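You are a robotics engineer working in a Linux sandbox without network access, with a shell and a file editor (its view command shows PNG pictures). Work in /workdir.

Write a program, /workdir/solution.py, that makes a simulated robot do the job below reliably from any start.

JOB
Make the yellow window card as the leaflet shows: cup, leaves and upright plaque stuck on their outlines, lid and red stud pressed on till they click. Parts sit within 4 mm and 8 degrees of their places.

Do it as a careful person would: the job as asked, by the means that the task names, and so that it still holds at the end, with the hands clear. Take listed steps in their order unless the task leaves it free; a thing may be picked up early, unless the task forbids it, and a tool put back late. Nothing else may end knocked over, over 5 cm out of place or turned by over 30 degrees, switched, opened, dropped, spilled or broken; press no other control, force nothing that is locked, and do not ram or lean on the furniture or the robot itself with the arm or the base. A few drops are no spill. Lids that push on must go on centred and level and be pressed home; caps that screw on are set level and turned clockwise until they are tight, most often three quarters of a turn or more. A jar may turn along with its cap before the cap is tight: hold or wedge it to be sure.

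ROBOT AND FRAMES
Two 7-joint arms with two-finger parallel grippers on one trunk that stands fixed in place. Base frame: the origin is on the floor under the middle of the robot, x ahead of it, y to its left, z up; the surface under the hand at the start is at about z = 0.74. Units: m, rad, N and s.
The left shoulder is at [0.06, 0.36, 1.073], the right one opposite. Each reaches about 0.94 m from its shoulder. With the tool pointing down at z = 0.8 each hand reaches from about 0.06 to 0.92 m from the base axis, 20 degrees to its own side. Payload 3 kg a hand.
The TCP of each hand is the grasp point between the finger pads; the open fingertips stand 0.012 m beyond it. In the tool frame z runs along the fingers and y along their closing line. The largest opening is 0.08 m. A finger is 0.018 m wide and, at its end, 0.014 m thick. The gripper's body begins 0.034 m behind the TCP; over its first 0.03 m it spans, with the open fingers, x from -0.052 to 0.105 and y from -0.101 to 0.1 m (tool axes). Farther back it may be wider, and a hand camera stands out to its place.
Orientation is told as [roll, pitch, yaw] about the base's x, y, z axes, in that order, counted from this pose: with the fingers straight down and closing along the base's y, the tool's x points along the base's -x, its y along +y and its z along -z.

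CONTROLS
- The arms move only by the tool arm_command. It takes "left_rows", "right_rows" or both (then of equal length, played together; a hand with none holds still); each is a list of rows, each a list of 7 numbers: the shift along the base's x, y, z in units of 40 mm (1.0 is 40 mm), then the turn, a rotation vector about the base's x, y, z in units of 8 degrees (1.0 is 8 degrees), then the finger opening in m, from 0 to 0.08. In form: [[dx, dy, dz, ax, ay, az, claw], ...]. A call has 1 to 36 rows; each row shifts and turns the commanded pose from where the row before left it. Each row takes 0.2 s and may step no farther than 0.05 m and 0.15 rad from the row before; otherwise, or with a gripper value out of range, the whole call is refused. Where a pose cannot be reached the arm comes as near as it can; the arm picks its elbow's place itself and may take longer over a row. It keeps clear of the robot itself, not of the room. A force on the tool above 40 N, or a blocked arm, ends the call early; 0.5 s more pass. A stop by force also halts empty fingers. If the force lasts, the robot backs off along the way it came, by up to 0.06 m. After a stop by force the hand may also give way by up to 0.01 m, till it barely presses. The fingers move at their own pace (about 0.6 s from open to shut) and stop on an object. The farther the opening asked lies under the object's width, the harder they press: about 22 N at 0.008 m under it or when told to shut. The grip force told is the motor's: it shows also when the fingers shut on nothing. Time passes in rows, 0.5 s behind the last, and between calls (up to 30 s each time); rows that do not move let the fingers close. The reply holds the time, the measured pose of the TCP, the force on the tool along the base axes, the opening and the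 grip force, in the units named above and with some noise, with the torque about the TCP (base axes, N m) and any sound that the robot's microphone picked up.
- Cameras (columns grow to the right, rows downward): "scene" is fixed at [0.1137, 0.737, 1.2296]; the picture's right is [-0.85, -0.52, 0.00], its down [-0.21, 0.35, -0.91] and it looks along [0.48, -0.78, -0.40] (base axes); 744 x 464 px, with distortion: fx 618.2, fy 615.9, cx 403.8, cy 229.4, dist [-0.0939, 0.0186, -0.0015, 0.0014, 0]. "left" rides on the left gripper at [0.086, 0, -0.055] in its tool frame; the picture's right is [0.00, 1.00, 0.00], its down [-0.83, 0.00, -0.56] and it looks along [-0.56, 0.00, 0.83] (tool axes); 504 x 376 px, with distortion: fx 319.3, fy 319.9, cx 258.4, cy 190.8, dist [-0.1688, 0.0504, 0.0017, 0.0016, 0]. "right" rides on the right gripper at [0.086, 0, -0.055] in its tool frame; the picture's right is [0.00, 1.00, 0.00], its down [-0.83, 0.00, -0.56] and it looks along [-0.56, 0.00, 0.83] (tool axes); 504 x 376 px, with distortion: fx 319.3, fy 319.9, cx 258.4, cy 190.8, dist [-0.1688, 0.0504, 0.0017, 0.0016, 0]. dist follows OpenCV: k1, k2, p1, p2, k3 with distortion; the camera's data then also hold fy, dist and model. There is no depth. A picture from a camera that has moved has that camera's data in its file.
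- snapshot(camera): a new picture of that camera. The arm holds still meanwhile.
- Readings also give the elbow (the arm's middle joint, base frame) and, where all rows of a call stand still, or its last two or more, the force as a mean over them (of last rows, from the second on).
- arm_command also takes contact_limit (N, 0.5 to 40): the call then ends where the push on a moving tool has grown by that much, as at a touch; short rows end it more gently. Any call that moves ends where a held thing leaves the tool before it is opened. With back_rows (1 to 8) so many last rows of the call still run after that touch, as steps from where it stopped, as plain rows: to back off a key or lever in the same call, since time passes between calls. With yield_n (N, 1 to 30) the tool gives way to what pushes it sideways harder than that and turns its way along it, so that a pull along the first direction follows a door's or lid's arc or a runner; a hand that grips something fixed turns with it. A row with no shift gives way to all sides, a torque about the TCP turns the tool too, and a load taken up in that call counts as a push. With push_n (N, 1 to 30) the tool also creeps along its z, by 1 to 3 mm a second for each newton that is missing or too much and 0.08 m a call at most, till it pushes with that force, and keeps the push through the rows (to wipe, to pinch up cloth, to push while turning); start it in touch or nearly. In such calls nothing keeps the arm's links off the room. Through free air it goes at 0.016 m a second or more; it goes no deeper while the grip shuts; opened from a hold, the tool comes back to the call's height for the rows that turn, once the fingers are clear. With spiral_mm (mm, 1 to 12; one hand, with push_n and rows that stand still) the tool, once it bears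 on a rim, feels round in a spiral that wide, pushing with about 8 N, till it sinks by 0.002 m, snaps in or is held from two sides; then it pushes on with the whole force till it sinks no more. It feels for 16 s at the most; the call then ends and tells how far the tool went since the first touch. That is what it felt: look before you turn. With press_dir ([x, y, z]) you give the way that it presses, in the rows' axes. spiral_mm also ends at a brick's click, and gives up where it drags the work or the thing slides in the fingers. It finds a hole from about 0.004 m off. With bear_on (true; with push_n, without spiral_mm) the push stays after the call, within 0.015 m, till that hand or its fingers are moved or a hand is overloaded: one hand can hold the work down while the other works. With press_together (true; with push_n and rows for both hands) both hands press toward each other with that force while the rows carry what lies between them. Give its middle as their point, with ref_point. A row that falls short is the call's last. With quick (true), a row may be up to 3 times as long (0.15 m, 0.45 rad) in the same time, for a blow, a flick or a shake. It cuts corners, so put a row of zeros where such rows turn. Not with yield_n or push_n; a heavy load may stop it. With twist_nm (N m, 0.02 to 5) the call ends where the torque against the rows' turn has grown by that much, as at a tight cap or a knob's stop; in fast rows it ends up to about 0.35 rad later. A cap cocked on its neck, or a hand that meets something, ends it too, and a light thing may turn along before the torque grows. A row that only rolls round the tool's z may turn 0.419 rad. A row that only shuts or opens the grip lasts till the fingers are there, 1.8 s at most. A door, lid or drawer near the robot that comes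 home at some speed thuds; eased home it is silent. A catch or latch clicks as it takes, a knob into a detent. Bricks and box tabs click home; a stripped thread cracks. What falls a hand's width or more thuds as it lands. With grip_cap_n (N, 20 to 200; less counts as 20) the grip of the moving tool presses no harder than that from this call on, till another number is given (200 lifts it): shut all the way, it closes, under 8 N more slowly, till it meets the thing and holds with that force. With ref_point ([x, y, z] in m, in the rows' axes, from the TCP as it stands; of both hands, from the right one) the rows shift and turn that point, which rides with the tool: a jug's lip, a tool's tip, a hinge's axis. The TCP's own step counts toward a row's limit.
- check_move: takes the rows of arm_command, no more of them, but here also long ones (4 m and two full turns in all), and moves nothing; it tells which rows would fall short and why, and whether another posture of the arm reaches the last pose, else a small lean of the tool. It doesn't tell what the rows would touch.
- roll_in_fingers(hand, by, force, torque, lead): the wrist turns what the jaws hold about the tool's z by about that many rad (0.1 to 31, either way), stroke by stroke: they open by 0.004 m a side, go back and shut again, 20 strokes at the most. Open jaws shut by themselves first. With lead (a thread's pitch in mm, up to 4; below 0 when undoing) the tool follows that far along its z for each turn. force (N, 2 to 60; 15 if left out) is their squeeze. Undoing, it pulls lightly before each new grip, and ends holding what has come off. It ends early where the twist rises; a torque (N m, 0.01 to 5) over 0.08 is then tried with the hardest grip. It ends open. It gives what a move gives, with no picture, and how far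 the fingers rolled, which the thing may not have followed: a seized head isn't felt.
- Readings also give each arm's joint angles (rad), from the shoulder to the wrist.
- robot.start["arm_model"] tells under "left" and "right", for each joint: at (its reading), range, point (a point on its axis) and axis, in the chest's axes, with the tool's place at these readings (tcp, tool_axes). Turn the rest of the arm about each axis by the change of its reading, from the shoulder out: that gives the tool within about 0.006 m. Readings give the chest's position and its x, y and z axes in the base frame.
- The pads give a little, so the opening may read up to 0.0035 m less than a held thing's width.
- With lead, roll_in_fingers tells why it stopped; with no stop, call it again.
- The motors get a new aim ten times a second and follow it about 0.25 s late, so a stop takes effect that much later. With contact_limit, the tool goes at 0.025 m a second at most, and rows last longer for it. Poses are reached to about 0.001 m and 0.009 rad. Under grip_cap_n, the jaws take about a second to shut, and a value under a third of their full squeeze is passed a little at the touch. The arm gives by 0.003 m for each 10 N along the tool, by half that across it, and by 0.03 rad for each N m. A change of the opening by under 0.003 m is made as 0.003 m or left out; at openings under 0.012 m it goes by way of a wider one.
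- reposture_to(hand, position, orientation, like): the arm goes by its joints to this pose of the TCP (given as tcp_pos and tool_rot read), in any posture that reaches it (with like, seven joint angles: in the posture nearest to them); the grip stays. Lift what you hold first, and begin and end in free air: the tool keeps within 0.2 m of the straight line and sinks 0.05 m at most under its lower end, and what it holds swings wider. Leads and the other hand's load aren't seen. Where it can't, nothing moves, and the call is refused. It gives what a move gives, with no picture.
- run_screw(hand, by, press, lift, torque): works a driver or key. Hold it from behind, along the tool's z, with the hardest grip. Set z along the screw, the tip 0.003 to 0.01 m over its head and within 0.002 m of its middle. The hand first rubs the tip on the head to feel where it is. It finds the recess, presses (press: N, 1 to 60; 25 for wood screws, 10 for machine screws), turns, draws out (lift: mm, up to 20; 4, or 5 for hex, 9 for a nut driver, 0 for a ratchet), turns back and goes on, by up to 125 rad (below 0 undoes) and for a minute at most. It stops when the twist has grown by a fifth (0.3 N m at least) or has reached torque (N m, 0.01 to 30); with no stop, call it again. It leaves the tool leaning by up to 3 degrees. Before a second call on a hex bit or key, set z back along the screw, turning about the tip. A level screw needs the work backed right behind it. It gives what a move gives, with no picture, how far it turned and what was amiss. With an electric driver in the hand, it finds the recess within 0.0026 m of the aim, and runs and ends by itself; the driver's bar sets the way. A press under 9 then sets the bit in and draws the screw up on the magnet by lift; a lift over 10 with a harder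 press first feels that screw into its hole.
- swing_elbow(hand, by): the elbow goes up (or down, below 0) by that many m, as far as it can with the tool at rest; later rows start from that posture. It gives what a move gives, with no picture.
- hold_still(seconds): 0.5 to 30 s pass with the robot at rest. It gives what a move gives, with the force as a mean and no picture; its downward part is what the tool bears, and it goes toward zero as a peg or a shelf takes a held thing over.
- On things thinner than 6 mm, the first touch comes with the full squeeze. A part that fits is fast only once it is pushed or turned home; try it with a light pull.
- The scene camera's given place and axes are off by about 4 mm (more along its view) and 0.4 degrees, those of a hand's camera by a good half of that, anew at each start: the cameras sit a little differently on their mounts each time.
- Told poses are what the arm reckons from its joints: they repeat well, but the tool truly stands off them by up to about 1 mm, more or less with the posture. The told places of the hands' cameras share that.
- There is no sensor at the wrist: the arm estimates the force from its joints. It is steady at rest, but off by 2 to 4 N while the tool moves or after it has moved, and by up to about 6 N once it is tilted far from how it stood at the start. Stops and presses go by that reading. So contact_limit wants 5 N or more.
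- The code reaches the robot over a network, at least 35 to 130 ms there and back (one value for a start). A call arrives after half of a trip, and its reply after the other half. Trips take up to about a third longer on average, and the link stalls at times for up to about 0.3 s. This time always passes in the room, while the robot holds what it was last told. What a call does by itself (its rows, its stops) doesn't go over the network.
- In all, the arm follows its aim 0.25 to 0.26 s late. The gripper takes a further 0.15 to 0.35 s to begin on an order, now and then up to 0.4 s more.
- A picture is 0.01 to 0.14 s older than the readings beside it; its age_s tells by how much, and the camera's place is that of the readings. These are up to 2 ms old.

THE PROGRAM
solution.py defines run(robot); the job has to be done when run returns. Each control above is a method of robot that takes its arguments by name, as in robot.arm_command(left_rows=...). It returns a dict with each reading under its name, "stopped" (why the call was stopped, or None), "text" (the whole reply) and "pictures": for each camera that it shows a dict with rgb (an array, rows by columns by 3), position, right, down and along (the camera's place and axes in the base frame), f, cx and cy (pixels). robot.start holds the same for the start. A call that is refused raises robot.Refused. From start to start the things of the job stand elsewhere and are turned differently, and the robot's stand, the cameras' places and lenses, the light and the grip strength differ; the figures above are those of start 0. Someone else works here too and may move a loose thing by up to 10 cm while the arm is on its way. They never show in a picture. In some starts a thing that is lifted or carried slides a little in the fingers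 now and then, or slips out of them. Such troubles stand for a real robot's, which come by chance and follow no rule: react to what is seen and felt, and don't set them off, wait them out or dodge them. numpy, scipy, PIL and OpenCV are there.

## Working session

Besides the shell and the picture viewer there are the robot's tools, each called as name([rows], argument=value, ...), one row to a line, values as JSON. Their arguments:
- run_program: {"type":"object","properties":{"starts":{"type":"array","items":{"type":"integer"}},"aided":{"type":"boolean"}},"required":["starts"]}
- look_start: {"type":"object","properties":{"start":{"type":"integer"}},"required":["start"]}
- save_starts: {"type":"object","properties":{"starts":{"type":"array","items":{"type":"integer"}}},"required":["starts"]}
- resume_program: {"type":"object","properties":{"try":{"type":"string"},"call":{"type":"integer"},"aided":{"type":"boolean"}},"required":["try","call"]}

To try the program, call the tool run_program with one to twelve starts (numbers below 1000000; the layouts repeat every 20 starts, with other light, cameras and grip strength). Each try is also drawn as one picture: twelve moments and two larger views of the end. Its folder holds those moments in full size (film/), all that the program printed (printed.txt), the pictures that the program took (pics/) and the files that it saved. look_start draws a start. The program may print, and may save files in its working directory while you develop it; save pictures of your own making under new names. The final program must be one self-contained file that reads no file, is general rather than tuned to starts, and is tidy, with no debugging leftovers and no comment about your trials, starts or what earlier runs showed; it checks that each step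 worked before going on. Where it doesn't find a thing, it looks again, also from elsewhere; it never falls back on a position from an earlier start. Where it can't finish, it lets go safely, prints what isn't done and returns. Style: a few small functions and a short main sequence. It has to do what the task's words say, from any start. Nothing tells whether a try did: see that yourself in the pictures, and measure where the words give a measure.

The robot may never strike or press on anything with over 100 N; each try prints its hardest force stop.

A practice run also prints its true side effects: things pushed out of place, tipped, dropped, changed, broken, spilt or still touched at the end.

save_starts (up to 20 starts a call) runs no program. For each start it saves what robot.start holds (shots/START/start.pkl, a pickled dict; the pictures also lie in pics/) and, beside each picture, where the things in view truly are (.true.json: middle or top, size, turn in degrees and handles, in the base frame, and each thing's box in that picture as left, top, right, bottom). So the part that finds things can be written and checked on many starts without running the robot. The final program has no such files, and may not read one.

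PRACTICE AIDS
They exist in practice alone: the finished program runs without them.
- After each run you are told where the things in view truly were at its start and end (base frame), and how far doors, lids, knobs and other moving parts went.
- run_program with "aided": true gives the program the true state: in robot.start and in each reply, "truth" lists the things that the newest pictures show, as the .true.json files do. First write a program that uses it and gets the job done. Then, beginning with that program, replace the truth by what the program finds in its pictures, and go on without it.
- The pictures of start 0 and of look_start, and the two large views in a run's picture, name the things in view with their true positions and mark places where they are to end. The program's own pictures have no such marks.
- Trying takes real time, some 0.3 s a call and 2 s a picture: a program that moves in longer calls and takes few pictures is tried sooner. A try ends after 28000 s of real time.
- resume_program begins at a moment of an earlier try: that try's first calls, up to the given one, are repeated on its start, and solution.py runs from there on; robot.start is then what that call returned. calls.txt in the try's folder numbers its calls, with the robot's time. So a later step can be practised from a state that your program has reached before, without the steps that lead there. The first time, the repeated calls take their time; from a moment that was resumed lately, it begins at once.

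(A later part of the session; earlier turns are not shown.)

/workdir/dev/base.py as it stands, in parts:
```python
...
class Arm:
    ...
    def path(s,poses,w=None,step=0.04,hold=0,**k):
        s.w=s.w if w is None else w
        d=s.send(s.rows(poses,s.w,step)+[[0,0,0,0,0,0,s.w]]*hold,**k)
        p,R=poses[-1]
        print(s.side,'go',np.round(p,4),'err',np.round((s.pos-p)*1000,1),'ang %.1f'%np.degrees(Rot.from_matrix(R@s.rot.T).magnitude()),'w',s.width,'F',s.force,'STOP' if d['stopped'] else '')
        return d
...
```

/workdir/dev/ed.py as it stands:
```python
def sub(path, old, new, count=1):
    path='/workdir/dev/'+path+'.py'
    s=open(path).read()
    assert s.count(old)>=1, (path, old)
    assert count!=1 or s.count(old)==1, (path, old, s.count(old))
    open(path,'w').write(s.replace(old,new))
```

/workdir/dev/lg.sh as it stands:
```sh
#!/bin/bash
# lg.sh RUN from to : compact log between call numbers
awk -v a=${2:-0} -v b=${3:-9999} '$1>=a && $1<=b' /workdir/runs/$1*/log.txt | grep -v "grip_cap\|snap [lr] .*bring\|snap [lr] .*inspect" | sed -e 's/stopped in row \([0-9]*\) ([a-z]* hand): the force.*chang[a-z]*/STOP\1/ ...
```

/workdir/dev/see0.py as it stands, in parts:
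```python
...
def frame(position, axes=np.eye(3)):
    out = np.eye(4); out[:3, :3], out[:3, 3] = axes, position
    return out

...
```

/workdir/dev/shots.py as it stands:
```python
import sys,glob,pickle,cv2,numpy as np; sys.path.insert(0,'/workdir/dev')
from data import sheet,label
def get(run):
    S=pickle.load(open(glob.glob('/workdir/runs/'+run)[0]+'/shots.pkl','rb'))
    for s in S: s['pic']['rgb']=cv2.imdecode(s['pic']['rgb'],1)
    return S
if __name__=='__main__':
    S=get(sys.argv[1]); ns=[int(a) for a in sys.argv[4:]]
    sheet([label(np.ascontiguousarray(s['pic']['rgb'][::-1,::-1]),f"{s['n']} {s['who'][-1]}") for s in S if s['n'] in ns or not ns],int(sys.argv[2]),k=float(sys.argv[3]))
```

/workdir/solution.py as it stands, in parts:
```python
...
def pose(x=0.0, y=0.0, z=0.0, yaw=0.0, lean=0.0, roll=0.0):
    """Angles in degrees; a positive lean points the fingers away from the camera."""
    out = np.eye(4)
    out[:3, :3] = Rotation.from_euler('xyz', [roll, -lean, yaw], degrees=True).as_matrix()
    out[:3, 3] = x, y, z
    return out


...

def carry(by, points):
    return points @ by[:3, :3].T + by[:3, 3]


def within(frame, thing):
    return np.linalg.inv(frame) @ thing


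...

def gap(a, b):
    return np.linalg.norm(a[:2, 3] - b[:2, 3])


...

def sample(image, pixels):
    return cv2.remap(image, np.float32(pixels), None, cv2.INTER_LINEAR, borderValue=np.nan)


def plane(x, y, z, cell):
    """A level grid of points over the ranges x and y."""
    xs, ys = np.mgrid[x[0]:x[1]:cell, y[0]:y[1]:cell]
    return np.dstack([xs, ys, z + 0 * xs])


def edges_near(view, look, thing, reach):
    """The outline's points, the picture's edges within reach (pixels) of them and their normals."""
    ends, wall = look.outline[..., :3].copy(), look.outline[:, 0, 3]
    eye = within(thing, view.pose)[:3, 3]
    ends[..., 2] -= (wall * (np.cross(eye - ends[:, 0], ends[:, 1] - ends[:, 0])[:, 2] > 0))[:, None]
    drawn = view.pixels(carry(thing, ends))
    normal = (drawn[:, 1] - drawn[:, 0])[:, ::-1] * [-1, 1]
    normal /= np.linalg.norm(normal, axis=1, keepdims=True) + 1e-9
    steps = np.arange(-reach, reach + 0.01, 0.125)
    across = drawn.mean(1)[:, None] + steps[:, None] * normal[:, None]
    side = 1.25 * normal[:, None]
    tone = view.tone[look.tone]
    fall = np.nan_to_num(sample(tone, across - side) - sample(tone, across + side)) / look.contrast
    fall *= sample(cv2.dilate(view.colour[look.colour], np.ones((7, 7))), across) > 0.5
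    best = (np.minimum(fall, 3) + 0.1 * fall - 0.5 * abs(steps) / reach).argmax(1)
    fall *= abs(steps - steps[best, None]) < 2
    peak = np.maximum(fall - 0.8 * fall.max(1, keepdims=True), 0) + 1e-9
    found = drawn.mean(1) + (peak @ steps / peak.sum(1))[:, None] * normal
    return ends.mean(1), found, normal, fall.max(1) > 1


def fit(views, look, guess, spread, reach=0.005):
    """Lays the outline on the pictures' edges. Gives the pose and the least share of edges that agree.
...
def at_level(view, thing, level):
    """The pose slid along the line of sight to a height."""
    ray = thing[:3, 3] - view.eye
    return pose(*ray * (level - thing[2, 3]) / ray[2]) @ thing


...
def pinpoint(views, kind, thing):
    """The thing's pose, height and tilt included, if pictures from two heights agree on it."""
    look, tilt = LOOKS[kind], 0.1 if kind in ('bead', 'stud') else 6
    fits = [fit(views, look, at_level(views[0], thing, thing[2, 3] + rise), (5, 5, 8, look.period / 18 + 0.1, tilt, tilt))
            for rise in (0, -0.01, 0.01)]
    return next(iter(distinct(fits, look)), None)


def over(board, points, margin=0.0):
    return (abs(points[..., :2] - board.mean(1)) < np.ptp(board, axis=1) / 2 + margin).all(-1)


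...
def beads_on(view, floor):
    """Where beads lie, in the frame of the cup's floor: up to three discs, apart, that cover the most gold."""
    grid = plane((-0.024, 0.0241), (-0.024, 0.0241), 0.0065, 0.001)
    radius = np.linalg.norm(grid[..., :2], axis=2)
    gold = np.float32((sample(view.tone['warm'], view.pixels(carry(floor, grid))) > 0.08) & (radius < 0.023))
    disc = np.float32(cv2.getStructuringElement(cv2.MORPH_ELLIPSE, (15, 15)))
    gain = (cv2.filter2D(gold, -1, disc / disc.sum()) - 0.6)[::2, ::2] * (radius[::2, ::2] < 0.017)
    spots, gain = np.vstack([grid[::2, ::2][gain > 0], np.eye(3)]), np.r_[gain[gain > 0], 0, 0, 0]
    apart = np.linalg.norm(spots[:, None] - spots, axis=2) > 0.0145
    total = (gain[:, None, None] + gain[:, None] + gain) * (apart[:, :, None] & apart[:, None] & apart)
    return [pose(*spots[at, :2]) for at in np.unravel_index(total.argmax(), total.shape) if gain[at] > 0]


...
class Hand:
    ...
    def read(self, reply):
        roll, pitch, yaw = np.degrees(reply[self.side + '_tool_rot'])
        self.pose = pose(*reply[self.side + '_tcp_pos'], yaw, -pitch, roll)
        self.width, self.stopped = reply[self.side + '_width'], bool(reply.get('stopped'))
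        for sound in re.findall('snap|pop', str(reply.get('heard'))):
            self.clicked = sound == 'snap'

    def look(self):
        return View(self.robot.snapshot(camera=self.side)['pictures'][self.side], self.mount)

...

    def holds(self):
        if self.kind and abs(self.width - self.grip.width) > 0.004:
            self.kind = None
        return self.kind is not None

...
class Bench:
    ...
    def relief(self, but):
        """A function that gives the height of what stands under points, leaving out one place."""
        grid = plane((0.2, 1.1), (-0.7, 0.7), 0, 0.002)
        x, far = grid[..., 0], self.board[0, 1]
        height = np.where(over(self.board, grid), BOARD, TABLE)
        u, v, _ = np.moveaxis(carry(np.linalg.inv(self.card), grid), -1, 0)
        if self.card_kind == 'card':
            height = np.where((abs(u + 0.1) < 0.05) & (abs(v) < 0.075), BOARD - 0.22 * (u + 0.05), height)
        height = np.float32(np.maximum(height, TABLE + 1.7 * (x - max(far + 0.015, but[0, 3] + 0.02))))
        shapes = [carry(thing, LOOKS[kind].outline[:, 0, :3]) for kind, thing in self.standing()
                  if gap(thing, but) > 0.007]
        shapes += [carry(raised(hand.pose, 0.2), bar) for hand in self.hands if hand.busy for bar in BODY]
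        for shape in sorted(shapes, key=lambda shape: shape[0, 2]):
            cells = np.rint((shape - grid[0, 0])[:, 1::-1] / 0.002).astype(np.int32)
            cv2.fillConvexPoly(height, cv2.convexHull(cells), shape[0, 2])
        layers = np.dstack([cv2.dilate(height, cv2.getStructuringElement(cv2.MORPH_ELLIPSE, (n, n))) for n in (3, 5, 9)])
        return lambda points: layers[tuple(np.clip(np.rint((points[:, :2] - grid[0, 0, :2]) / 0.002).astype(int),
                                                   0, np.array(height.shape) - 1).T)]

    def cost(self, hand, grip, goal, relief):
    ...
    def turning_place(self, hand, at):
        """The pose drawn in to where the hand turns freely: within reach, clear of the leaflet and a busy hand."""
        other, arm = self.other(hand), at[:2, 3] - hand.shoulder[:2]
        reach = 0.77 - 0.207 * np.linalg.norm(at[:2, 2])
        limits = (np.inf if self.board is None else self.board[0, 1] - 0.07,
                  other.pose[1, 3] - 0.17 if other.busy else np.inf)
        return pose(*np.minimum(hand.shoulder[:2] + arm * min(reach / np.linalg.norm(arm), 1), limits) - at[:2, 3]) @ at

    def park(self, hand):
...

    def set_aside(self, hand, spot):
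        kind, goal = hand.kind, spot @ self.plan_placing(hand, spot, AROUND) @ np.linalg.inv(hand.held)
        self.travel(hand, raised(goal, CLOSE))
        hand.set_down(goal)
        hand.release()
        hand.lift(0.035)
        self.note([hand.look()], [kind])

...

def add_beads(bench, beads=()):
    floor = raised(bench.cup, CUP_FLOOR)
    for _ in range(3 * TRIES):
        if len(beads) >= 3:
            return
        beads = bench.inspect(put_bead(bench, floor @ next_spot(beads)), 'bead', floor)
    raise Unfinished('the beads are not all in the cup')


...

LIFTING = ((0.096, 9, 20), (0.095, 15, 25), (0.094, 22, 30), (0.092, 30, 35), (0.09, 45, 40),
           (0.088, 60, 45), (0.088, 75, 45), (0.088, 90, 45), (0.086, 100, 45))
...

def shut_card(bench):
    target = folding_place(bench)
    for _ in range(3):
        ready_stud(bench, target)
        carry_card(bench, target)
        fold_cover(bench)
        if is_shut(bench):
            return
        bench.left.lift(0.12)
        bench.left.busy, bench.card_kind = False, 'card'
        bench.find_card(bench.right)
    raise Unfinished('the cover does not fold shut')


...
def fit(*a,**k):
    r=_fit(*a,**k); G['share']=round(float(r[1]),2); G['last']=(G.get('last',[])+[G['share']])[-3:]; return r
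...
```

```bash
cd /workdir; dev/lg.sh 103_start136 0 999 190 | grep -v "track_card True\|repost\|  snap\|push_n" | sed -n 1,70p
```

```text
0 === step second leaf
16 survey {'cup': 0, 'lid': 1, 'bead': 3, 'stud': 1, 'leaf': 1, 'plaque': 1} card [622.0 -36.0 750.9][-91.4 0.4 0.2]
32 survey {'cup': 0, 'lid': 1, 'bead': 3, 'stud': 1, 'leaf': 1, 'plaque': 1} card [621.8 -35.9 750.9][-91.4 0.4 0.2]
37     r c8 z 0.765 w 0.0176 F [-0.2, 3.3, 3.2]  
42     r c6 z 0.7647 w 0.0042 F [0.5, 1.9, 3.6] STOP10 
48 set_aside [670.0 -158.7 750.0][0 0 0]
48 turn leaf [654.5 -158.7 750.0][167.1 0 0] edge True -> [([0.596, 018, 0.756], -126.0, 0), ([0.67, -0.158, 0.756], -180.0, 90)]
64 survey {'cup': 0, 'lid': 1, 'bead': 3, 'stud': 1, 'leaf': 2, 'plaque': 1} card [622.3 -36.4 751.5][-91.6 -0.1 0.1]
69     r c8 z 0.7648 w 0.0403 F [-2.1, 1.0, 5.3]  
74     r c6 z 0.7658 w 0.0246 F [0.7, 1.9, 3.8] STOP9 
80 set_aside [590.0 -159.0 750.0][0 0 0]
80 turn leaf [670.7 -159.0 750.0][90.0 0 0] edge True -> [([0.596, 018, 0.756], -126.0, 0), ([0.604, -0.146, 0.752], 136.0, 180)]
98 survey {'cup': 1, 'lid': 1, 'bead': 3, 'stud': 1, 'leaf': 1, 'plaque': 1} card [622.0 -36.0 750.9][-91.4 0.4 0.1]
103     r c8 z 0.7631 w 0.0282 F [0.5, 2.6, 0.8]  
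107 STOPTEXT stopped in row 6 (right hand): the held thing left the tool; the commanded pose is now the measured one [0.5796, 0.0014, 0.9197] [0.367, 0.435, 0.209, 1.902, 0.22, 0.806, 0.412]
107     r {} z 0.9197 w 0 F [0.4, -0.1, 3.3] stopped in row 6 (right hand): the held thing left the tool; thud
112 hand_over right None 0 min elbow y -0.3632
112 turn leaf [604.9 -146.6 750.0][47.4 0 0] edge False -> [([0.596, 018, 0.756], -126.0, 0), ([0.535, 059, 0.756], 108.0, 90)]
127 survey {'cup': 1, 'lid': 1, 'bead': 3, 'stud': 1, 'leaf': 1, 'plaque': 1} card [622.5 -36.5 751.7][-91.6 -0.2 0.1]
132     r c8 z 0.7655 w 0.0397 F [-0.2, 2.1, 1.8] STOP5 
138     r c6 z 0.7655 w 0.025 F [0.8, 1.7, 1.5] STOP8 
144 set_aside [530.0 -159.2 750.0][0 0 0]
144 turn leaf [536.2 -59.2 750.0][18.2 0 0] edge True -> [([0.596, 014, 0.756], -128.0, 0), ([0.539, -0.158, 0.752], 87.0, 180)]
160 survey {'cup': 1, 'lid': 1, 'bead': 3, 'stud': 1, 'leaf': 1, 'plaque': 1} card [622.5 -36.5 751.7][-91.6 -0.2 0.1]
165     r c8 z 0.763 w 0.0285 F [0.9, 2.0, 2.3]  
171     l c10 z 0.9191 w 0.0397 F [1.6, 3.2, -3.6]  
177 hand_over left leaf 0.025 min elbow y -0.362
183     l c6 z 0.7627 w 0.025 F [0.4, 1.4, 1.2] STOP9  
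189 set_aside [550.0 90.0 750.0][0 0 0]
189 turn leaf [539.8 -158.9 750.0][175.9 0 0] edge False -> [([0.596, 014, 0.756], -128.0, 0), ([0.552, 0.089, 0.752], 90.0, 0)]
195     l c8 z 0.7647 w 0.0282 F [1.1, 1.9, -0.2]  
197 grasp True left leaf [550.3 92.0 753.7][90.2 0 0] grip [180.  -0.   0.] 
199 check_hold True leaf [0.66, 0.75, 0.06] [-0.9 -0.3 -12.9][180.0 1.4 0] Terr[-1.8 2.3 1.8] yaw123.0 tilt1
201 check_hold True leaf [0.69, 0.75, 0.03] [-0.6 -0.3 -12.9][179.7 1.6 0] Terr[-1.8 2.3 1.7] yaw122.0 tilt2
203     l c6 z 0.7678 w 0.0115 F [0.8, 1.0, 0.4] STOP9  
209 inspect leaf 1.0 [1.5 -0.4 0][0.1 0 0]Terr[-1.5 1.2 1.2] yaw122.0
212     l c6 z 0.7699 w 0 F [0.1, 0.8, 1.6] STOP11 
216 inspect leaf 1.0 [1.5 -0.7 0][0.2 0 0]Terr[-1.3 0.4 1.3] yaw122.0
216 === step plaque
226     r c8 z 0.7712 w 0.0701 F [0.6, 2.7, 2.5]  
228 grasp True right plaque [650.5 -220.3 759.1][0.1 0 0] grip [ 0. -0.  0.] 
230 check_hold True plaque [0.96, 0.16, 0.2] [1.5 0 -12.6][0.3 0.8 0.1] Terr[1.3 0.3 0.9] yaw-93.0 tilt1
232 check_hold True plaque [1.0, 0.88, 0.1] [1.3 -0.3 -12.7][0.3 1.0 -0.1] Terr[1.7 0.2 0.1] yaw-94.0 tilt1
234     r c6 z 0.766 w 0.055 F [0.2, 2.5, 2.4] STOP11 
240 inspect plaque 1.0 [-1.3 0.2 -0.2][0 0 0]Terr[-0.4 -0.7 2.0] yaw-94.0
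243     r c6 z 0.7707 w 0 F [0.9, 2.6, 2.6] STOP9 
247 inspect plaque 1.0 [-1.2 0.5 -0.2][0.1 0 0]Terr[-0.3 -0.2 2.0] yaw-94.0
```

```bash
cd /workdir; cat dev/mk.sh; wc -l dev/p?.py; dev/mk.sh; python -m pyflakes solution.py 2>&1 | head; awk 'length>118 {print FILENAME": "FNR": "length}' dev/p?.py; python - <<'E'
import ast,re
s=open('/workdir/solution.py').read(); t=ast.parse(s)
F=[n for n in ast.walk(t) if isinstance(n,ast.FunctionDef)]
print(len(F),'functions; longest',sorted([(n.end_lineno-n.lineno+1,n.name) for n in F])[::-1][:14])
names=[n.name for n in F]+[x.id for n in t.body if isinstance(n,ast.Assign) for x in ast.walk(n.targets[0]) if isinstance(x,ast.Name)]+[a.asname or a.name for n in t.body if isinstance(n,(ast.Import,ast.ImportFrom)) for a in n.names]
print('used once:',[n for n in names if len(re.findall(r'\b'+n+r'\b',s))<2])
E
```

```text
#!/bin/bash
# mk.sh          -> final;  mk.sh dev [STOP step] [DROP dict] -> with logging
cd /workdir; cat dev/p1.py dev/p2.py dev/p3.py > solution.py
if [ "$1" = dev ]; then cat dev/debug.py >> solution.py; echo "STOP='$2'; DROP=dict($3)" >> solution.py; fi
python -c "import ast;ast.parse(open('solution.py').read())" && wc -l solution.py
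  375 dev/p1.py
  546 dev/p2.py
  296 dev/p3.py
 1217 total
1217 solution.py
python3.13: No module named pyflakes
dev/p1.py: 268: 122
dev/p2.py: 300: 121
dev/p2.py: 341: 120
115 functions; longest [(28, 'guesses'), (26, 'grasp'), (26, 'close_cup'), (24, 'carry_card'), (23, 'fold_cover'), (22, 'pick'), (22, 'fit'), (20, 'press_stud'), (20, 'hand_over'), (20, 'bring'), (19, 'edges_near'), (18, 'relief'), (18, 'measure'), (17, 'take')]
used once: ['run']
```

```bash
cd /workdir; cat > /tmp/e.py <<'E'
import sys; sys.path.insert(0,'dev')
from ed import sub
sub('p1','''    fits = [fit(views, look, at_level(views[0], thing, thing[2, 3] + rise), (5, 5, 8, look.period / 18 + 0.1, tilt, tilt))
            for rise in (0, -0.01, 0.01)]
''','''    spread = 5, 5, 8, look.period / 18 + 0.1, tilt, tilt
    fits = [fit(views, look, at_level(views[0], thing, thing[2, 3] + rise), spread) for rise in (0, -0.01, 0.01)]
''')
sub('p2','''        layers = np.dstack([cv2.dilate(height, cv2.getStructuringElement(cv2.MORPH_ELLIPSE, (n, n))) for n in (3, 5, 9)])
        return lambda points: layers[tuple(np.clip(np.rint((points[:, :2] - grid[0, 0, :2]) / 0.002).astype(int),
                                                   0, np.array(height.shape) - 1).T)]
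''','''        layers = np.dstack([cv2.dilate(height, disc(size)) for size in (3, 5, 9)])
        return lambda points: layers[tuple(np.clip(cells(points), 0, np.array(height.shape) - 1).T)]
''')
sub('p2','''            cells = np.rint((shape - grid[0, 0])[:, 1::-1] / 0.002).astype(np.int32)
            cv2.fillConvexPoly(height, cv2.convexHull(cells), shape[0, 2])
''','''            cv2.fillConvexPoly(height, cv2.convexHull(cells(shape)[:, ::-1].copy()), shape[0, 2])
''')
sub('p2','''        """A function that gives the height of what stands under points, leaving out one place."""
        grid = plane((0.2, 1.1), (-0.7, 0.7), 0, 0.002)
''','''        """A function that gives the heights under points, with three margins, leaving out one place."""
        def cells(points):
            return np.rint((points - grid[0, 0])[:, :2] / 0.002).astype(np.int32)

        grid = plane((0.2, 1.1), (-0.7, 0.7), 0, 0.002)
''')
sub('p1','''def edges_near(view''','''def disc(size):
    return cv2.getStructuringElement(cv2.MORPH_ELLIPSE, (size, size))


def edges_near(view''')
sub('p1','''    disc = np.float32(cv2.getStructuringElement(cv2.MORPH_ELLIPSE, (15, 15)))
    gain = (cv2.filter2D(gold, -1, disc / disc.sum()) - 0.6)''','''    gain = (cv2.filter2D(gold, -1, disc(15) / disc(15).sum()) - 0.6)''')
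sub('p2','''        return pose(*np.minimum(hand.shoulder[:2] + arm * min(reach / np.linalg.norm(arm), 1), limits) - at[:2, 3]) @ at
''','''        drawn_in = hand.shoulder[:2] + arm * min(reach / np.linalg.norm(arm), 1)
        return pose(*np.minimum(drawn_in, limits) - at[:2, 3]) @ at
''')
sub('p3','''def add_beads(bench, beads=()):
''','''def add_beads(bench, beads=()):
    """Puts beads in till three show on the cup's floor."""
''')
sub('p3','''def shut_card(bench):
''','''def shut_card(bench):
    """Brings the card to where both hands reach it and folds it; the left hand stays on the cover."""
''')
sub('p3','''LIFTING = (''','''# The fingertips' way over the cover: distance from the hinge, the cover's angle and the hand's lean.
LIFTING = (''')
sub('p2','''    def set_aside(self, hand, spot):
''','''    def set_aside(self, hand, spot):
        """Lays the held thing on a spot of the board and notes where it lies then."""
''')
sub('p2','''    def holds(self):
''','''    def holds(self):
        """Whether the fingers still stand as wide as the thing that they took."""
''')
sub('p1','''def sample(image, pixels):
''','''def sample(image, pixels):
    """The image's values at the pixels; NaN outside of it."""
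''')
sub('p1','''def over(board, points, margin=0.0):
''','''def over(board, points, margin=0.0):
    """Which of the points lie over the board."""
''')
sub('p1','''def within(frame, thing):
''','''def within(frame, thing):
    """The thing's pose as seen from the frame."""
''')
sub('p1','''def gap(a, b):
''','''def gap(a, b):
    """The level distance between two poses."""
''')
sub('p1','''def carry(by, points):
''','''def carry(by, points):
    """The points moved by a pose."""
''')
E
cp solution.py /tmp/old.py; python /tmp/e.py; dev/mk.sh; python - <<'E'
import sys,numpy as np; sys.path.insert(0,'/workdir/dev')
from shots import get
R=[]
S=[s for s in get('102_start133') if s['who'][-1]=='inspect'][2:5]
for f in '/tmp/old.py','/workdir/solution.py':
    g={}; exec(open(f).read(),g); pose=g['pose']; b=g['Bench'].__new__(g['Bench']); s=S[0]
    b.board,b.card,b.card_kind,b.rails,b.hands=s['board'],s['card'],'card',[('leaf',pose(.7,-.2,.753,30))],[]
    b.things={'plaque':[pose(.6,-.2,.76,20)],'cup':[pose(.5,.2,.75)]}
    P=np.random.default_rng(0).uniform([.1,-.8,0],[1.2,.8,1],(200000,3))
    R.append((b.relief(pose(.6,0))(P),[np.array(g['beads_on'](g['View'](s['pic'],s['mount']),s['card']@g['raised'](g['RING'],.003))) for s in S]))
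print(np.array_equal(R[0][0],R[1][0]),[np.array_equal(a,b) for a,b in zip(R[0][1],R[1][1])],[len(a) for a in R[1][1]])
E
dev/mk.sh dev
```

```text
1232 solution.py
True [True, True, True] [1, 2, 3]
1374 solution.py
```

run_program(starts=[140,141,143,144,145,146,148,149,150,151,152,153], aided=true)

```text
start 140: the program ran to its end; ended at 526 s after 326 calls; force stops 0; side effects: none; picture: runs/104_start140/film.png
truly, at the start (base frame, m): yellow window card middle [0.62, -0.085, 0.754], turned -90.0 degrees; shaker cup middle [0.584, 0.134, 0.758], turned -61.0 degrees; gold shaker bead middle [0.506, -0.082, 0.754], turned -30.0 degrees; gold shaker bead middle [0.529, 0.123, 0.754], turned -92.0 degrees; gold shaker bead middle [0.472, 0.286, 0.754], turned 14.0 degrees; stick-on leaf middle [0.68, -0.235, 0.761], turned -90.0 degrees; stick-on leaf middle [0.68, -0.305, 0.761], turned -90.0 degrees; stick-on plaque middle [0.6, -0.27, 0.761], turned -90.0 degrees; shaker lid middle [0.67, 0.319, 0.755], turned 59.0 degrees; red press stud middle [0.453, -0.159, 0.755], turned 50.0 degrees; yellow window card cover middle [0.611, 0.014, 0.76], turned to 11.0 degrees (shut 180.0, open 0.0); pink project board middle [0.59, -0.035, 0.749], turned -90.0 degrees; window card leaflet middle [0.905, -0.137, 0.873], turned -79.0 degrees
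truly, at the end (base frame, m): yellow window card middle [0.624, -0.033, 0.754], turned -91.0 degrees; shaker cup middle [0.654, -0.034, 0.759], turned -61.0 degrees; gold shaker bead middle [0.664, -0.04, 0.759], turned -31.0 degrees; gold shaker bead middle [0.654, -0.022, 0.759], turned -93.0 degrees; gold shaker bead middle [0.644, -0.039, 0.759], turned 13.0 degrees; stick-on leaf middle [0.593, -0.046, 0.756], turned 123.0 degrees; stick-on leaf middle [0.599, -0.016, 0.756], turned -126.0 degrees; stick-on plaque middle [0.562, -0.032, 0.756], turned -92.0 degrees; shaker lid middle [0.655, -0.034, 0.766], turned 58.0 degrees; red press stud middle [0.604, -0.069, 0.758], turned 140.0 degrees
truly, parts that move: yellow window card cover turns from 180 (shut) to 0 (open) degrees: 11 at the start, 10.9 to 180.1 on the way, 179.7 at the end
The card is made.

start 141: the program ran to its end; ended at 524 s after 338 calls; force stops 0; side effects: none; picture: runs/104_start141/film.png
truly, at the start (base frame, m): yellow window card middle [0.586, -0.028, 0.754], turned 21.0 degrees; shaker cup middle [0.475, 0.121, 0.758], turned 178.0 degrees; gold shaker bead middle [0.57, 0.112, 0.754], turned -95.0 degrees; gold shaker bead middle [0.747, -0.053, 0.754], turned 136.0 degrees; gold shaker bead middle [0.698, 0.089, 0.754], turned -53.0 degrees; stick-on leaf middle [0.68, -0.235, 0.761], turned -90.0 degrees; stick-on leaf middle [0.68, -0.305, 0.761], turned -90.0 degrees; stick-on plaque middle [0.6, -0.27, 0.761], turned -90.0 degrees; shaker lid middle [0.755, 0.253, 0.753], turned -171.0 degrees; red press stud middle [0.745, -0.275, 0.755], turned -51.0 degrees; pink project board middle [0.59, -0.035, 0.749], turned -90.0 degrees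; yellow window card cover middle [0.496, -0.071, 0.76], turned to 11.0 degrees (shut 180.0, open 0.0); window card leaflet middle [0.876, -0.094, 0.873], turned -91.0 degrees
truly, at the end (base frame, m): yellow window card middle [0.625, -0.035, 0.754], turned -89.0 degrees; shaker cup middle [0.655, -0.034, 0.759], turned 69.0 degrees; gold shaker bead middle [0.655, -0.022, 0.759], turned 153.0 degrees; gold shaker bead middle [0.664, -0.042, 0.759], turned 25.0 degrees; gold shaker bead middle [0.644, -0.038, 0.759], turned -164.0 degrees; stick-on leaf middle [0.598, -0.018, 0.756], turned -124.0 degrees; stick-on leaf middle [0.593, -0.049, 0.756], turned 126.0 degrees; stick-on plaque middle [0.564, -0.035, 0.756], turned -89.0 degrees; shaker lid middle [0.655, -0.034, 0.766], turned 79.0 degrees; red press stud middle [0.606, -0.073, 0.758], turned 43.0 degrees
truly, parts that move: yellow window card cover turns from 180 (shut) to 0 (open) degrees: 11 at the start, 10.9 to 180.1 on the way, 179.7 at the end
The card is made.

start 143: the program ran to its end; ended at 499 s after 318 calls; force stops 0; side effects: none; picture: runs/104_start143/film.png
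truly, at the start (base frame, m): yellow window card middle [0.59, 0.058, 0.754], turned -8.0 degrees; shaker cup middle [0.537, 0.296, 0.758], turned -99.0 degrees; gold shaker bead middle [0.518, 0.381, 0.754], turned 140.0 degrees; gold shaker bead middle [0.561, 0.421, 0.754], turned -76.0 degrees; gold shaker bead middle [0.763, 0.331, 0.744], turned -125.0 degrees; stick-on leaf middle [0.68, -0.135, 0.761], turned -90.0 degrees; stick-on leaf middle [0.68, -0.205, 0.761], turned -90.0 degrees; stick-on plaque middle [0.6, -0.17, 0.761], turned -90.0 degrees; shaker lid middle [0.7, 0.364, 0.755], turned 28.0 degrees; red press stud middle [0.722, -0.001, 0.755], turned 100.0 degrees; yellow window card cover middle [0.491, 0.063, 0.76], turned to 11.0 degrees (shut 180.0, open 0.0); pink project board middle [0.59, 0.065, 0.749], turned -90.0 degrees
truly, at the end (base frame, m): yellow window card middle [0.626, -0.026, 0.754], turned -88.0 degrees; shaker cup middle [0.656, -0.025, 0.759], turned -177.0 degrees; gold shaker bead middle [0.667, -0.03, 0.759], turned 52.0 degrees; gold shaker bead middle [0.657, -0.013, 0.759], turned -153.0 degrees; gold shaker bead middle [0.647, -0.03, 0.759], turned 156.0 degrees; stick-on leaf middle [0.595, -0.041, 0.756], turned 127.0 degrees; stick-on leaf middle [0.6, -0.01, 0.756], turned -123.0 degrees; stick-on plaque middle [0.564, -0.029, 0.756], turned -88.0 degrees; shaker lid middle [0.656, -0.026, 0.766], turned -50.0 degrees; red press stud middle [0.608, -0.064, 0.758], turned -163.0 degrees
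truly, parts that move: yellow window card cover turns from 180 (shut) to 0 (open) degrees: 11 at the start, 10.9 to 180.1 on the way, 179.7 at the end
The card is made.

start 144: the program ran to its end; ended at 481 s after 309 calls; force stops 0; side effects: none; picture: runs/104_start144/film.png
truly, at the start (base frame, m): yellow window card middle [0.627, -0.004, 0.754], turned -179.0 degrees; shaker cup middle [0.796, 0.257, 0.758], turned -56.0 degrees; gold shaker bead middle [0.504, 0.15, 0.754], turned -20.0 degrees; gold shaker bead middle [0.531, -0.086, 0.754], turned -65.0 degrees; gold shaker bead middle [0.524, 0.014, 0.754], turned 69.0 degrees; stick-on leaf middle [0.73, -0.235, 0.761], turned -90.0 degrees; stick-on leaf middle [0.73, -0.305, 0.761], turned -90.0 degrees; stick-on plaque middle [0.65, -0.27, 0.761], turned -90.0 degrees; shaker lid middle [0.724, 0.356, 0.755], turned 121.0 degrees; red press stud middle [0.707, -0.387, 0.755], turned -74.0 degrees; pink project board middle [0.64, -0.035, 0.749], turned -90.0 degrees; yellow window card cover middle [0.726, 0.007, 0.76], turned to 11.0 degrees (shut 180.0, open 0.0)
truly, at the end (base frame, m): yellow window card middle [0.623, -0.037, 0.754], turned -89.0 degrees; shaker cup middle [0.653, -0.037, 0.759], turned 35.0 degrees; gold shaker bead middle [0.652, -0.027, 0.759], turned 70.0 degrees; gold shaker bead middle [0.661, -0.045, 0.759], turned 23.0 degrees; gold shaker bead middle [0.643, -0.043, 0.759], turned 159.0 degrees; stick-on leaf middle [0.592, -0.051, 0.756], turned 126.0 degrees; stick-on leaf middle [0.597, -0.021, 0.756], turned -123.0 degrees; stick-on plaque middle [0.561, -0.038, 0.756], turned -89.0 degrees; shaker lid middle [0.653,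 -0.037, 0.766], turned -147.0 degrees; red press stud middle [0.604, -0.074, 0.758], turned 17.0 degrees
truly, parts that move: yellow window card cover turns from 180 (shut) to 0 (open) degrees: 11 at the start, 11 to 180.1 on the way, 179.7 at the end
The card is made.

start 145: the program ran to its end; ended at 480 s after 318 calls; force stops 0; side effects: none; picture: runs/104_start145/film.png
truly, at the start (base frame, m): yellow window card middle [0.713, 0.065, 0.754], turned -107.0 degrees; shaker cup middle [0.559, 0.142, 0.758], turned 95.0 degrees; gold shaker bead middle [0.676, 0.322, 0.754], turned -46.0 degrees; gold shaker bead middle [0.604, 0.231, 0.754], turned -7.0 degrees; gold shaker bead middle [0.727, 0.431, 0.754], turned 29.0 degrees; stick-on leaf middle [0.78, -0.135, 0.761], turned -90.0 degrees; stick-on leaf middle [0.78, -0.205, 0.761], turned -90.0 degrees; stick-on plaque middle [0.7, -0.17, 0.761], turned -90.0 degrees; shaker lid middle [0.755, 0.281, 0.757], turned -90.0 degrees; red press stud middle [0.785, -0.287, 0.755], turned 100.0 degrees; yellow window card cover middle [0.734, 0.163, 0.76], turned to 11.0 degrees (shut 180.0, open 0.0); pink project board middle [0.69, 0.065, 0.749], turned -90.0 degrees
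truly, at the end (base frame, m): yellow window card middle [0.625, -0.029, 0.754], turned -90.0 degrees; shaker cup middle [0.656, -0.029, 0.759], turned 115.0 degrees; gold shaker bead middle [0.65, -0.04, 0.759], turned -27.0 degrees; gold shaker bead middle [0.65, -0.021, 0.759], turned 13.0 degrees; gold shaker bead middle [0.666, -0.03, 0.759], turned 49.0 degrees; stick-on leaf middle [0.591, -0.04, 0.756], turned 125.0 degrees; stick-on leaf middle [0.599, -0.011, 0.756], turned -125.0 degrees; stick-on plaque middle [0.563, -0.028, 0.756], turned -90.0 degrees; shaker lid middle [0.656, -0.029, 0.765], turned -71.0 degrees; red press stud middle [0.604, -0.065, 0.758], turned -169.0 degrees
truly, parts that move: yellow window card cover turns from 180 (shut) to 0 (open) degrees: 11 at the start, 11 to 180.1 on the way, 179.7 at the end
The card is made.

start 146: the program ran to its end; ended at 517 s after 332 calls; force stops 0; side effects: none; picture: runs/104_start146/film.png
truly, at the start (base frame, m): yellow window card middle [0.72, -0.135, 0.754], turned -90.0 degrees; shaker cup middle [0.57, 0.109, 0.758], turned 20.0 degrees; gold shaker bead middle [0.636, 0.131, 0.754], turned -84.0 degrees; gold shaker bead middle [0.588, -0.069, 0.754], turned -112.0 degrees; gold shaker bead middle [0.617, -0.102, 0.754], turned 75.0 degrees; stick-on leaf middle [0.78, -0.285, 0.761], turned -90.0 degrees; stick-on leaf middle [0.78, -0.355, 0.761], turned -90.0 degrees; stick-on plaque middle [0.7, -0.32, 0.761], turned -90.0 degrees; shaker lid middle [0.798, 0.078, 0.756], turned 171.0 degrees; red press stud middle [0.749, -0.211, 0.755], turned -138.0 degrees; yellow window card cover middle [0.711, -0.036, 0.76], turned to 11.0 degrees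 (shut 180.0, open 0.0); pink project board middle [0.69, -0.085, 0.749], turned -90.0 degrees; window card leaflet middle [0.984, -0.108, 0.873], turned -87.0 degrees
truly, at the end (base frame, m): yellow window card middle [0.627, -0.038, 0.754], turned -90.0 degrees; shaker cup middle [0.657, -0.038, 0.759], turned 20.0 degrees; gold shaker bead middle [0.653, -0.031, 0.759], turned -56.0 degrees; gold shaker bead middle [0.649, -0.048, 0.759], turned -112.0 degrees; gold shaker bead middle [0.67, -0.039, 0.759], turned 78.0 degrees; stick-on leaf middle [0.594, -0.051, 0.756], turned 125.0 degrees; stick-on leaf middle [0.6, -0.022, 0.756], turned -125.0 degrees; stick-on plaque middle [0.565, -0.038, 0.756], turned -90.0 degrees; shaker lid middle [0.657, -0.038, 0.766], turned 73.0 degrees; red press stud middle [0.607, -0.075, 0.758], turned -33.0 degrees
truly, parts that move: yellow window card cover turns from 180 (shut) to 0 (open) degrees: 11 at the start, 11 to 180.1 on the way, 179.7 at the end
The card is made.

start 148: the program ran to its end; ended at 465 s after 301 calls; force stops 0; side effects: none; picture: runs/104_start148/film.png
truly, at the start (base frame, m): yellow window card middle [0.562, -0.042, 0.754], turned 167.0 degrees; shaker cup middle [0.52, 0.113, 0.758], turned -131.0 degrees; gold shaker bead middle [0.536, 0.289, 0.754], turned 139.0 degrees; gold shaker bead middle [0.646, 0.089, 0.754], turned 58.0 degrees; gold shaker bead middle [0.736, 0.323, 0.754], turned -89.0 degrees; stick-on leaf middle [0.68, -0.235, 0.761], turned -90.0 degrees; stick-on leaf middle [0.68, -0.305, 0.761], turned -90.0 degrees; stick-on plaque middle [0.6, -0.27, 0.761], turned -90.0 degrees; shaker lid middle [0.614, 0.336, 0.755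], turned -104.0 degrees; red press stud middle [0.566, -0.207, 0.755], turned 137.0 degrees; window card leaflet middle [0.888, 0.047, 0.873], turned -97.0 degrees; yellow window card cover middle [0.661, -0.057, 0.76], turned to 11.0 degrees (shut 180.0, open 0.0); pink project board middle [0.59, -0.035, 0.749], turned -90.0 degrees
truly, at the end (base frame, m): yellow window card middle [0.624, -0.036, 0.754], turned -90.0 degrees; shaker cup middle [0.653, -0.035, 0.76], turned -30.0 degrees; gold shaker bead middle [0.664, -0.037, 0.759], turned -120.0 degrees; gold shaker bead middle [0.652, -0.024, 0.759], turned 157.0 degrees; gold shaker bead middle [0.648, -0.043, 0.759], turned 13.0 degrees; stick-on leaf middle [0.591, -0.048, 0.756], turned 126.0 degrees; stick-on leaf middle [0.597, -0.02, 0.756], turned -125.0 degrees; stick-on plaque middle [0.562, -0.036, 0.756], turned -89.0 degrees; shaker lid middle [0.654, -0.034, 0.766], turned -4.0 degrees; red press stud middle [0.604, -0.073, 0.758], turned -132.0 degrees
truly, parts that move: yellow window card cover turns from 180 (shut) to 0 (open) degrees: 11 at the start, 10.9 to 180.1 on the way, 179.7 at the end
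The card is made.

start 149: the program ran to its end; ended at 491 s after 318 calls; force stops 0; side effects: none; picture: runs/104_start149/film.png
truly, at the start (base frame, m): yellow window card middle [0.659, 0.022, 0.754], turned 99.0 degrees; shaker cup middle [0.688, 0.387, 0.758], turned 73.0 degrees; gold shaker bead middle [0.682, 0.163, 0.754], turned -54.0 degrees; gold shaker bead middle [0.629, 0.391, 0.754], turned 101.0 degrees; gold shaker bead middle [0.556, 0.388, 0.754], turned 138.0 degrees; stick-on leaf middle [0.68, -0.185, 0.761], turned -90.0 degrees; stick-on leaf middle [0.68, -0.255, 0.761], turned -90.0 degrees; stick-on plaque middle [0.6, -0.22, 0.761], turned -90.0 degrees; shaker lid middle [0.486, 0.168, 0.755], turned 123.0 degrees; red press stud middle [0.478, 0.072, 0.755], turned -57.0 degrees; yellow window card cover middle [0.683, -0.075, 0.76], turned to 11.0 degrees (shut 180.0, open 0.0); pink project board middle [0.59, 0.015, 0.749], turned -90.0 degrees
truly, at the end (base frame, m): yellow window card middle [0.621, -0.036, 0.754], turned -92.0 degrees; shaker cup middle [0.65, -0.037, 0.759], turned -119.0 degrees; gold shaker bead middle [0.644, -0.041, 0.759], turned 114.0 degrees; gold shaker bead middle [0.652, -0.026, 0.759], turned -91.0 degrees; gold shaker bead middle [0.66, -0.043, 0.759], turned -54.0 degrees; stick-on leaf middle [0.595, -0.019, 0.756], turned -127.0 degrees; stick-on leaf middle [0.588, -0.049, 0.756], turned 123.0 degrees; stick-on plaque middle [0.559, -0.034, 0.756], turned -92.0 degrees; shaker lid middle [0.649, -0.036, 0.766], turned -69.0 degrees; red press stud middle [0.599, -0.072, 0.758], turned 31.0 degrees
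truly, parts that move: yellow window card cover turns from 180 (shut) to 0 (open) degrees: 11 at the start, 11 to 180.1 on the way, 179.7 at the end
The card is made.

start 150: the program ran to its end; ended at 504 s after 326 calls; force stops 0; side effects: none; picture: runs/104_start150/film.png
truly, at the start (base frame, m): yellow window card middle [0.698, -0.067, 0.754], turned -116.0 degrees; shaker cup middle [0.54, 0.175, 0.758], turned -106.0 degrees; gold shaker bead middle [0.6, 0.06, 0.754], turned -36.0 degrees; gold shaker bead middle [0.682, 0.265, 0.754], turned -131.0 degrees; gold shaker bead middle [0.737, 0.162, 0.754], turned 37.0 degrees; stick-on leaf middle [0.78, -0.185, 0.761], turned -90.0 degrees; stick-on leaf middle [0.78, -0.255, 0.761], turned -90.0 degrees; stick-on plaque middle [0.7, -0.22, 0.761], turned -90.0 degrees; shaker lid middle [0.821, 0.219, 0.755], turned 81.0 degrees; red press stud middle [0.843, -0.124, 0.755], turned -78.0 degrees; pink project board middle [0.69, 0.015, 0.749], turned -90.0 degrees; yellow window card cover middle [0.734, 0.025, 0.76], turned to 11.0 degrees (shut 180.0, open 0.0)
truly, at the end (base frame, m): yellow window card middle [0.626, -0.034, 0.754], turned -91.0 degrees; shaker cup middle [0.656, -0.035, 0.759], turned -107.0 degrees; gold shaker bead middle [0.655, -0.023, 0.759], turned -7.0 degrees; gold shaker bead middle [0.666, -0.037, 0.759], turned -101.0 degrees; gold shaker bead middle [0.647, -0.042, 0.759], turned 67.0 degrees; stick-on leaf middle [0.599, -0.017, 0.756], turned -126.0 degrees; stick-on leaf middle [0.593, -0.045, 0.756], turned 124.0 degrees; stick-on plaque middle [0.564, -0.032, 0.756], turned -92.0 degrees; shaker lid middle [0.656, -0.035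, 0.766], turned 88.0 degrees; red press stud middle [0.605, -0.07, 0.758], turned 2.0 degrees
truly, parts that move: yellow window card cover turns from 180 (shut) to 0 (open) degrees: 11 at the start, 10.9 to 180.1 on the way, 179.7 at the end
The card is made.

start 151: the program ran to its end; ended at 507 s after 326 calls; force stops 0; side effects: none; picture: runs/104_start151/film.png
truly, at the start (base frame, m): yellow window card middle [0.577, -0.082, 0.754], turned -158.0 degrees; shaker cup middle [0.692, 0.106, 0.758], turned -53.0 degrees; gold shaker bead middle [0.805, 0.28, 0.754], turned -160.0 degrees; gold shaker bead middle [0.584, 0.23, 0.754], turned 148.0 degrees; gold shaker bead middle [0.538, 0.048, 0.754], turned -154.0 degrees; stick-on leaf middle [0.78, -0.235, 0.761], turned -90.0 degrees; stick-on leaf middle [0.78, -0.305, 0.761], turned -90.0 degrees; stick-on plaque middle [0.7, -0.27, 0.761], turned -90.0 degrees; shaker lid middle [0.603, 0.317, 0.755], turned 24.0 degrees; red press stud middle [0.582, 0.065, 0.755], turned 153.0 degrees; yellow window card cover middle [0.665, -0.037, 0.76], turned to 11.0 degrees (shut 180.0, open 0.0); pink project board middle [0.69, -0.035, 0.749], turned -90.0 degrees
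truly, at the end (base frame, m): yellow window card middle [0.626, -0.032, 0.754], turned -90.0 degrees; shaker cup middle [0.657, -0.032, 0.759], turned 17.0 degrees; gold shaker bead middle [0.657, -0.02, 0.759], turned -88.0 degrees; gold shaker bead middle [0.666, -0.039, 0.759], turned -140.0 degrees; gold shaker bead middle [0.647, -0.037, 0.759], turned -83.0 degrees; stick-on leaf middle [0.594, -0.046, 0.756], turned 126.0 degrees; stick-on leaf middle [0.599, -0.017, 0.756], turned -123.0 degrees; stick-on plaque middle [0.565, -0.033, 0.756], turned -90.0 degrees; shaker lid middle [0.657, -0.032, 0.765], turned 94.0 degrees; red press stud middle [0.607, -0.07, 0.758], turned -112.0 degrees
truly, parts that move: yellow window card cover turns from 180 (shut) to 0 (open) degrees: 11 at the start, 11 to 180.1 on the way, 179.7 at the end
The card is made.

start 152: the program ran to its end; ended at 480 s after 318 calls; force stops 0; side effects: none; picture: runs/104_start152/film.png
truly, at the start (base frame, m): yellow window card middle [0.67, -0.135, 0.754], turned -90.0 degrees; shaker cup middle [0.616, 0.076, 0.758], turned -79.0 degrees; gold shaker bead middle [0.684, 0.087, 0.756], turned -132.0 degrees; gold shaker bead middle [0.533, 0.176, 0.754], turned -29.0 degrees; gold shaker bead middle [0.768, -0.094, 0.754], turned 36.0 degrees; stick-on leaf middle [0.73, -0.285, 0.761], turned -90.0 degrees; stick-on leaf middle [0.73, -0.355, 0.761], turned -90.0 degrees; stick-on plaque middle [0.65, -0.32, 0.761], turned -90.0 degrees; shaker lid middle [0.771, 0.075, 0.755], turned -43.0 degrees; red press stud middle [0.568, -0.082, 0.755], turned -99.0 degrees; yellow window card cover middle [0.661, -0.036, 0.76], turned to 11.0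 degrees (shut 180.0, open 0.0); pink project board middle [0.64, -0.085, 0.749], turned -90.0 degrees
truly, at the end (base frame, m): yellow window card middle [0.625, -0.038, 0.754], turned -91.0 degrees; shaker cup middle [0.655, -0.038, 0.76], turned -80.0 degrees; gold shaker bead middle [0.657, -0.031, 0.759], turned -140.0 degrees; gold shaker bead middle [0.661, -0.048, 0.759], turned -51.0 degrees; gold shaker bead middle [0.646, -0.043, 0.759], turned 35.0 degrees; stick-on leaf middle [0.592, -0.051, 0.756], turned 124.0 degrees; stick-on leaf middle [0.6, -0.021, 0.756], turned -126.0 degrees; stick-on plaque middle [0.564, -0.037, 0.756], turned -91.0 degrees; shaker lid middle [0.656, -0.039, 0.766], turned -45.0 degrees; red press stud middle [0.605, -0.075, 0.758], turned -12.0 degrees; pink project board middle [0.64, -0.085, 0.749], turned -90.0 degrees
truly, parts that move: yellow window card cover turns from 180 (shut) to 0 (open) degrees: 11 at the start, 11 to 180.1 on the way, 179.7 at the end
The card is made.

start 153: the program ran to its end; ended at 570 s after 376 calls; force stops 0; side effects: none; picture: runs/104_start153/film.png
truly, at the start (base frame, m): yellow window card middle [0.668, 0.103, 0.754], turned 100.0 degrees; shaker cup middle [0.649, 0.382, 0.758], turned 176.0 degrees; gold shaker bead middle [0.535, 0.147, 0.754], turned -14.0 degrees; gold shaker bead middle [0.751, 0.232, 0.754], turned -85.0 degrees; gold shaker bead middle [0.508, 0.274, 0.754], turned 2.0 degrees; stick-on leaf middle [0.73, -0.185, 0.761], turned -90.0 degrees; stick-on leaf middle [0.73, -0.255, 0.761], turned -90.0 degrees; stick-on plaque middle [0.65, -0.22, 0.761], turned -90.0 degrees; shaker lid middle [0.548, 0.339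, 0.755], turned -167.0 degrees; red press stud middle [0.629, -0.098, 0.755], turned -156.0 degrees; pink project board middle [0.64, 0.015, 0.749], turned -90.0 degrees; yellow window card cover middle [0.694, 0.007, 0.76], turned to 11.0 degrees (shut 180.0, open 0.0)
truly, at the end (base frame, m): yellow window card middle [0.622, -0.034, 0.754], turned -91.0 degrees; shaker cup middle [0.653, -0.035, 0.759], turned -15.0 degrees; gold shaker bead middle [0.664, -0.04, 0.759], turned 155.0 degrees; gold shaker bead middle [0.654, -0.023, 0.759], turned 88.0 degrees; gold shaker bead middle [0.644, -0.04, 0.759], turned 172.0 degrees; stick-on leaf middle [0.596, -0.017, 0.756], turned -126.0 degrees; stick-on leaf middle [0.59, -0.047, 0.756], turned 124.0 degrees; stick-on plaque middle [0.561, -0.033, 0.756], turned -91.0 degrees; shaker lid middle [0.653, -0.035, 0.765], turned 2.0 degrees; red press stud middle [0.602, -0.071, 0.758], turned -68.0 degrees
truly, parts that move: yellow window card cover turns from 180 (shut) to 0 (open) degrees: 11 at the start, 11 to 180.1 on the way, 179.7 at the end
The card is made.
```

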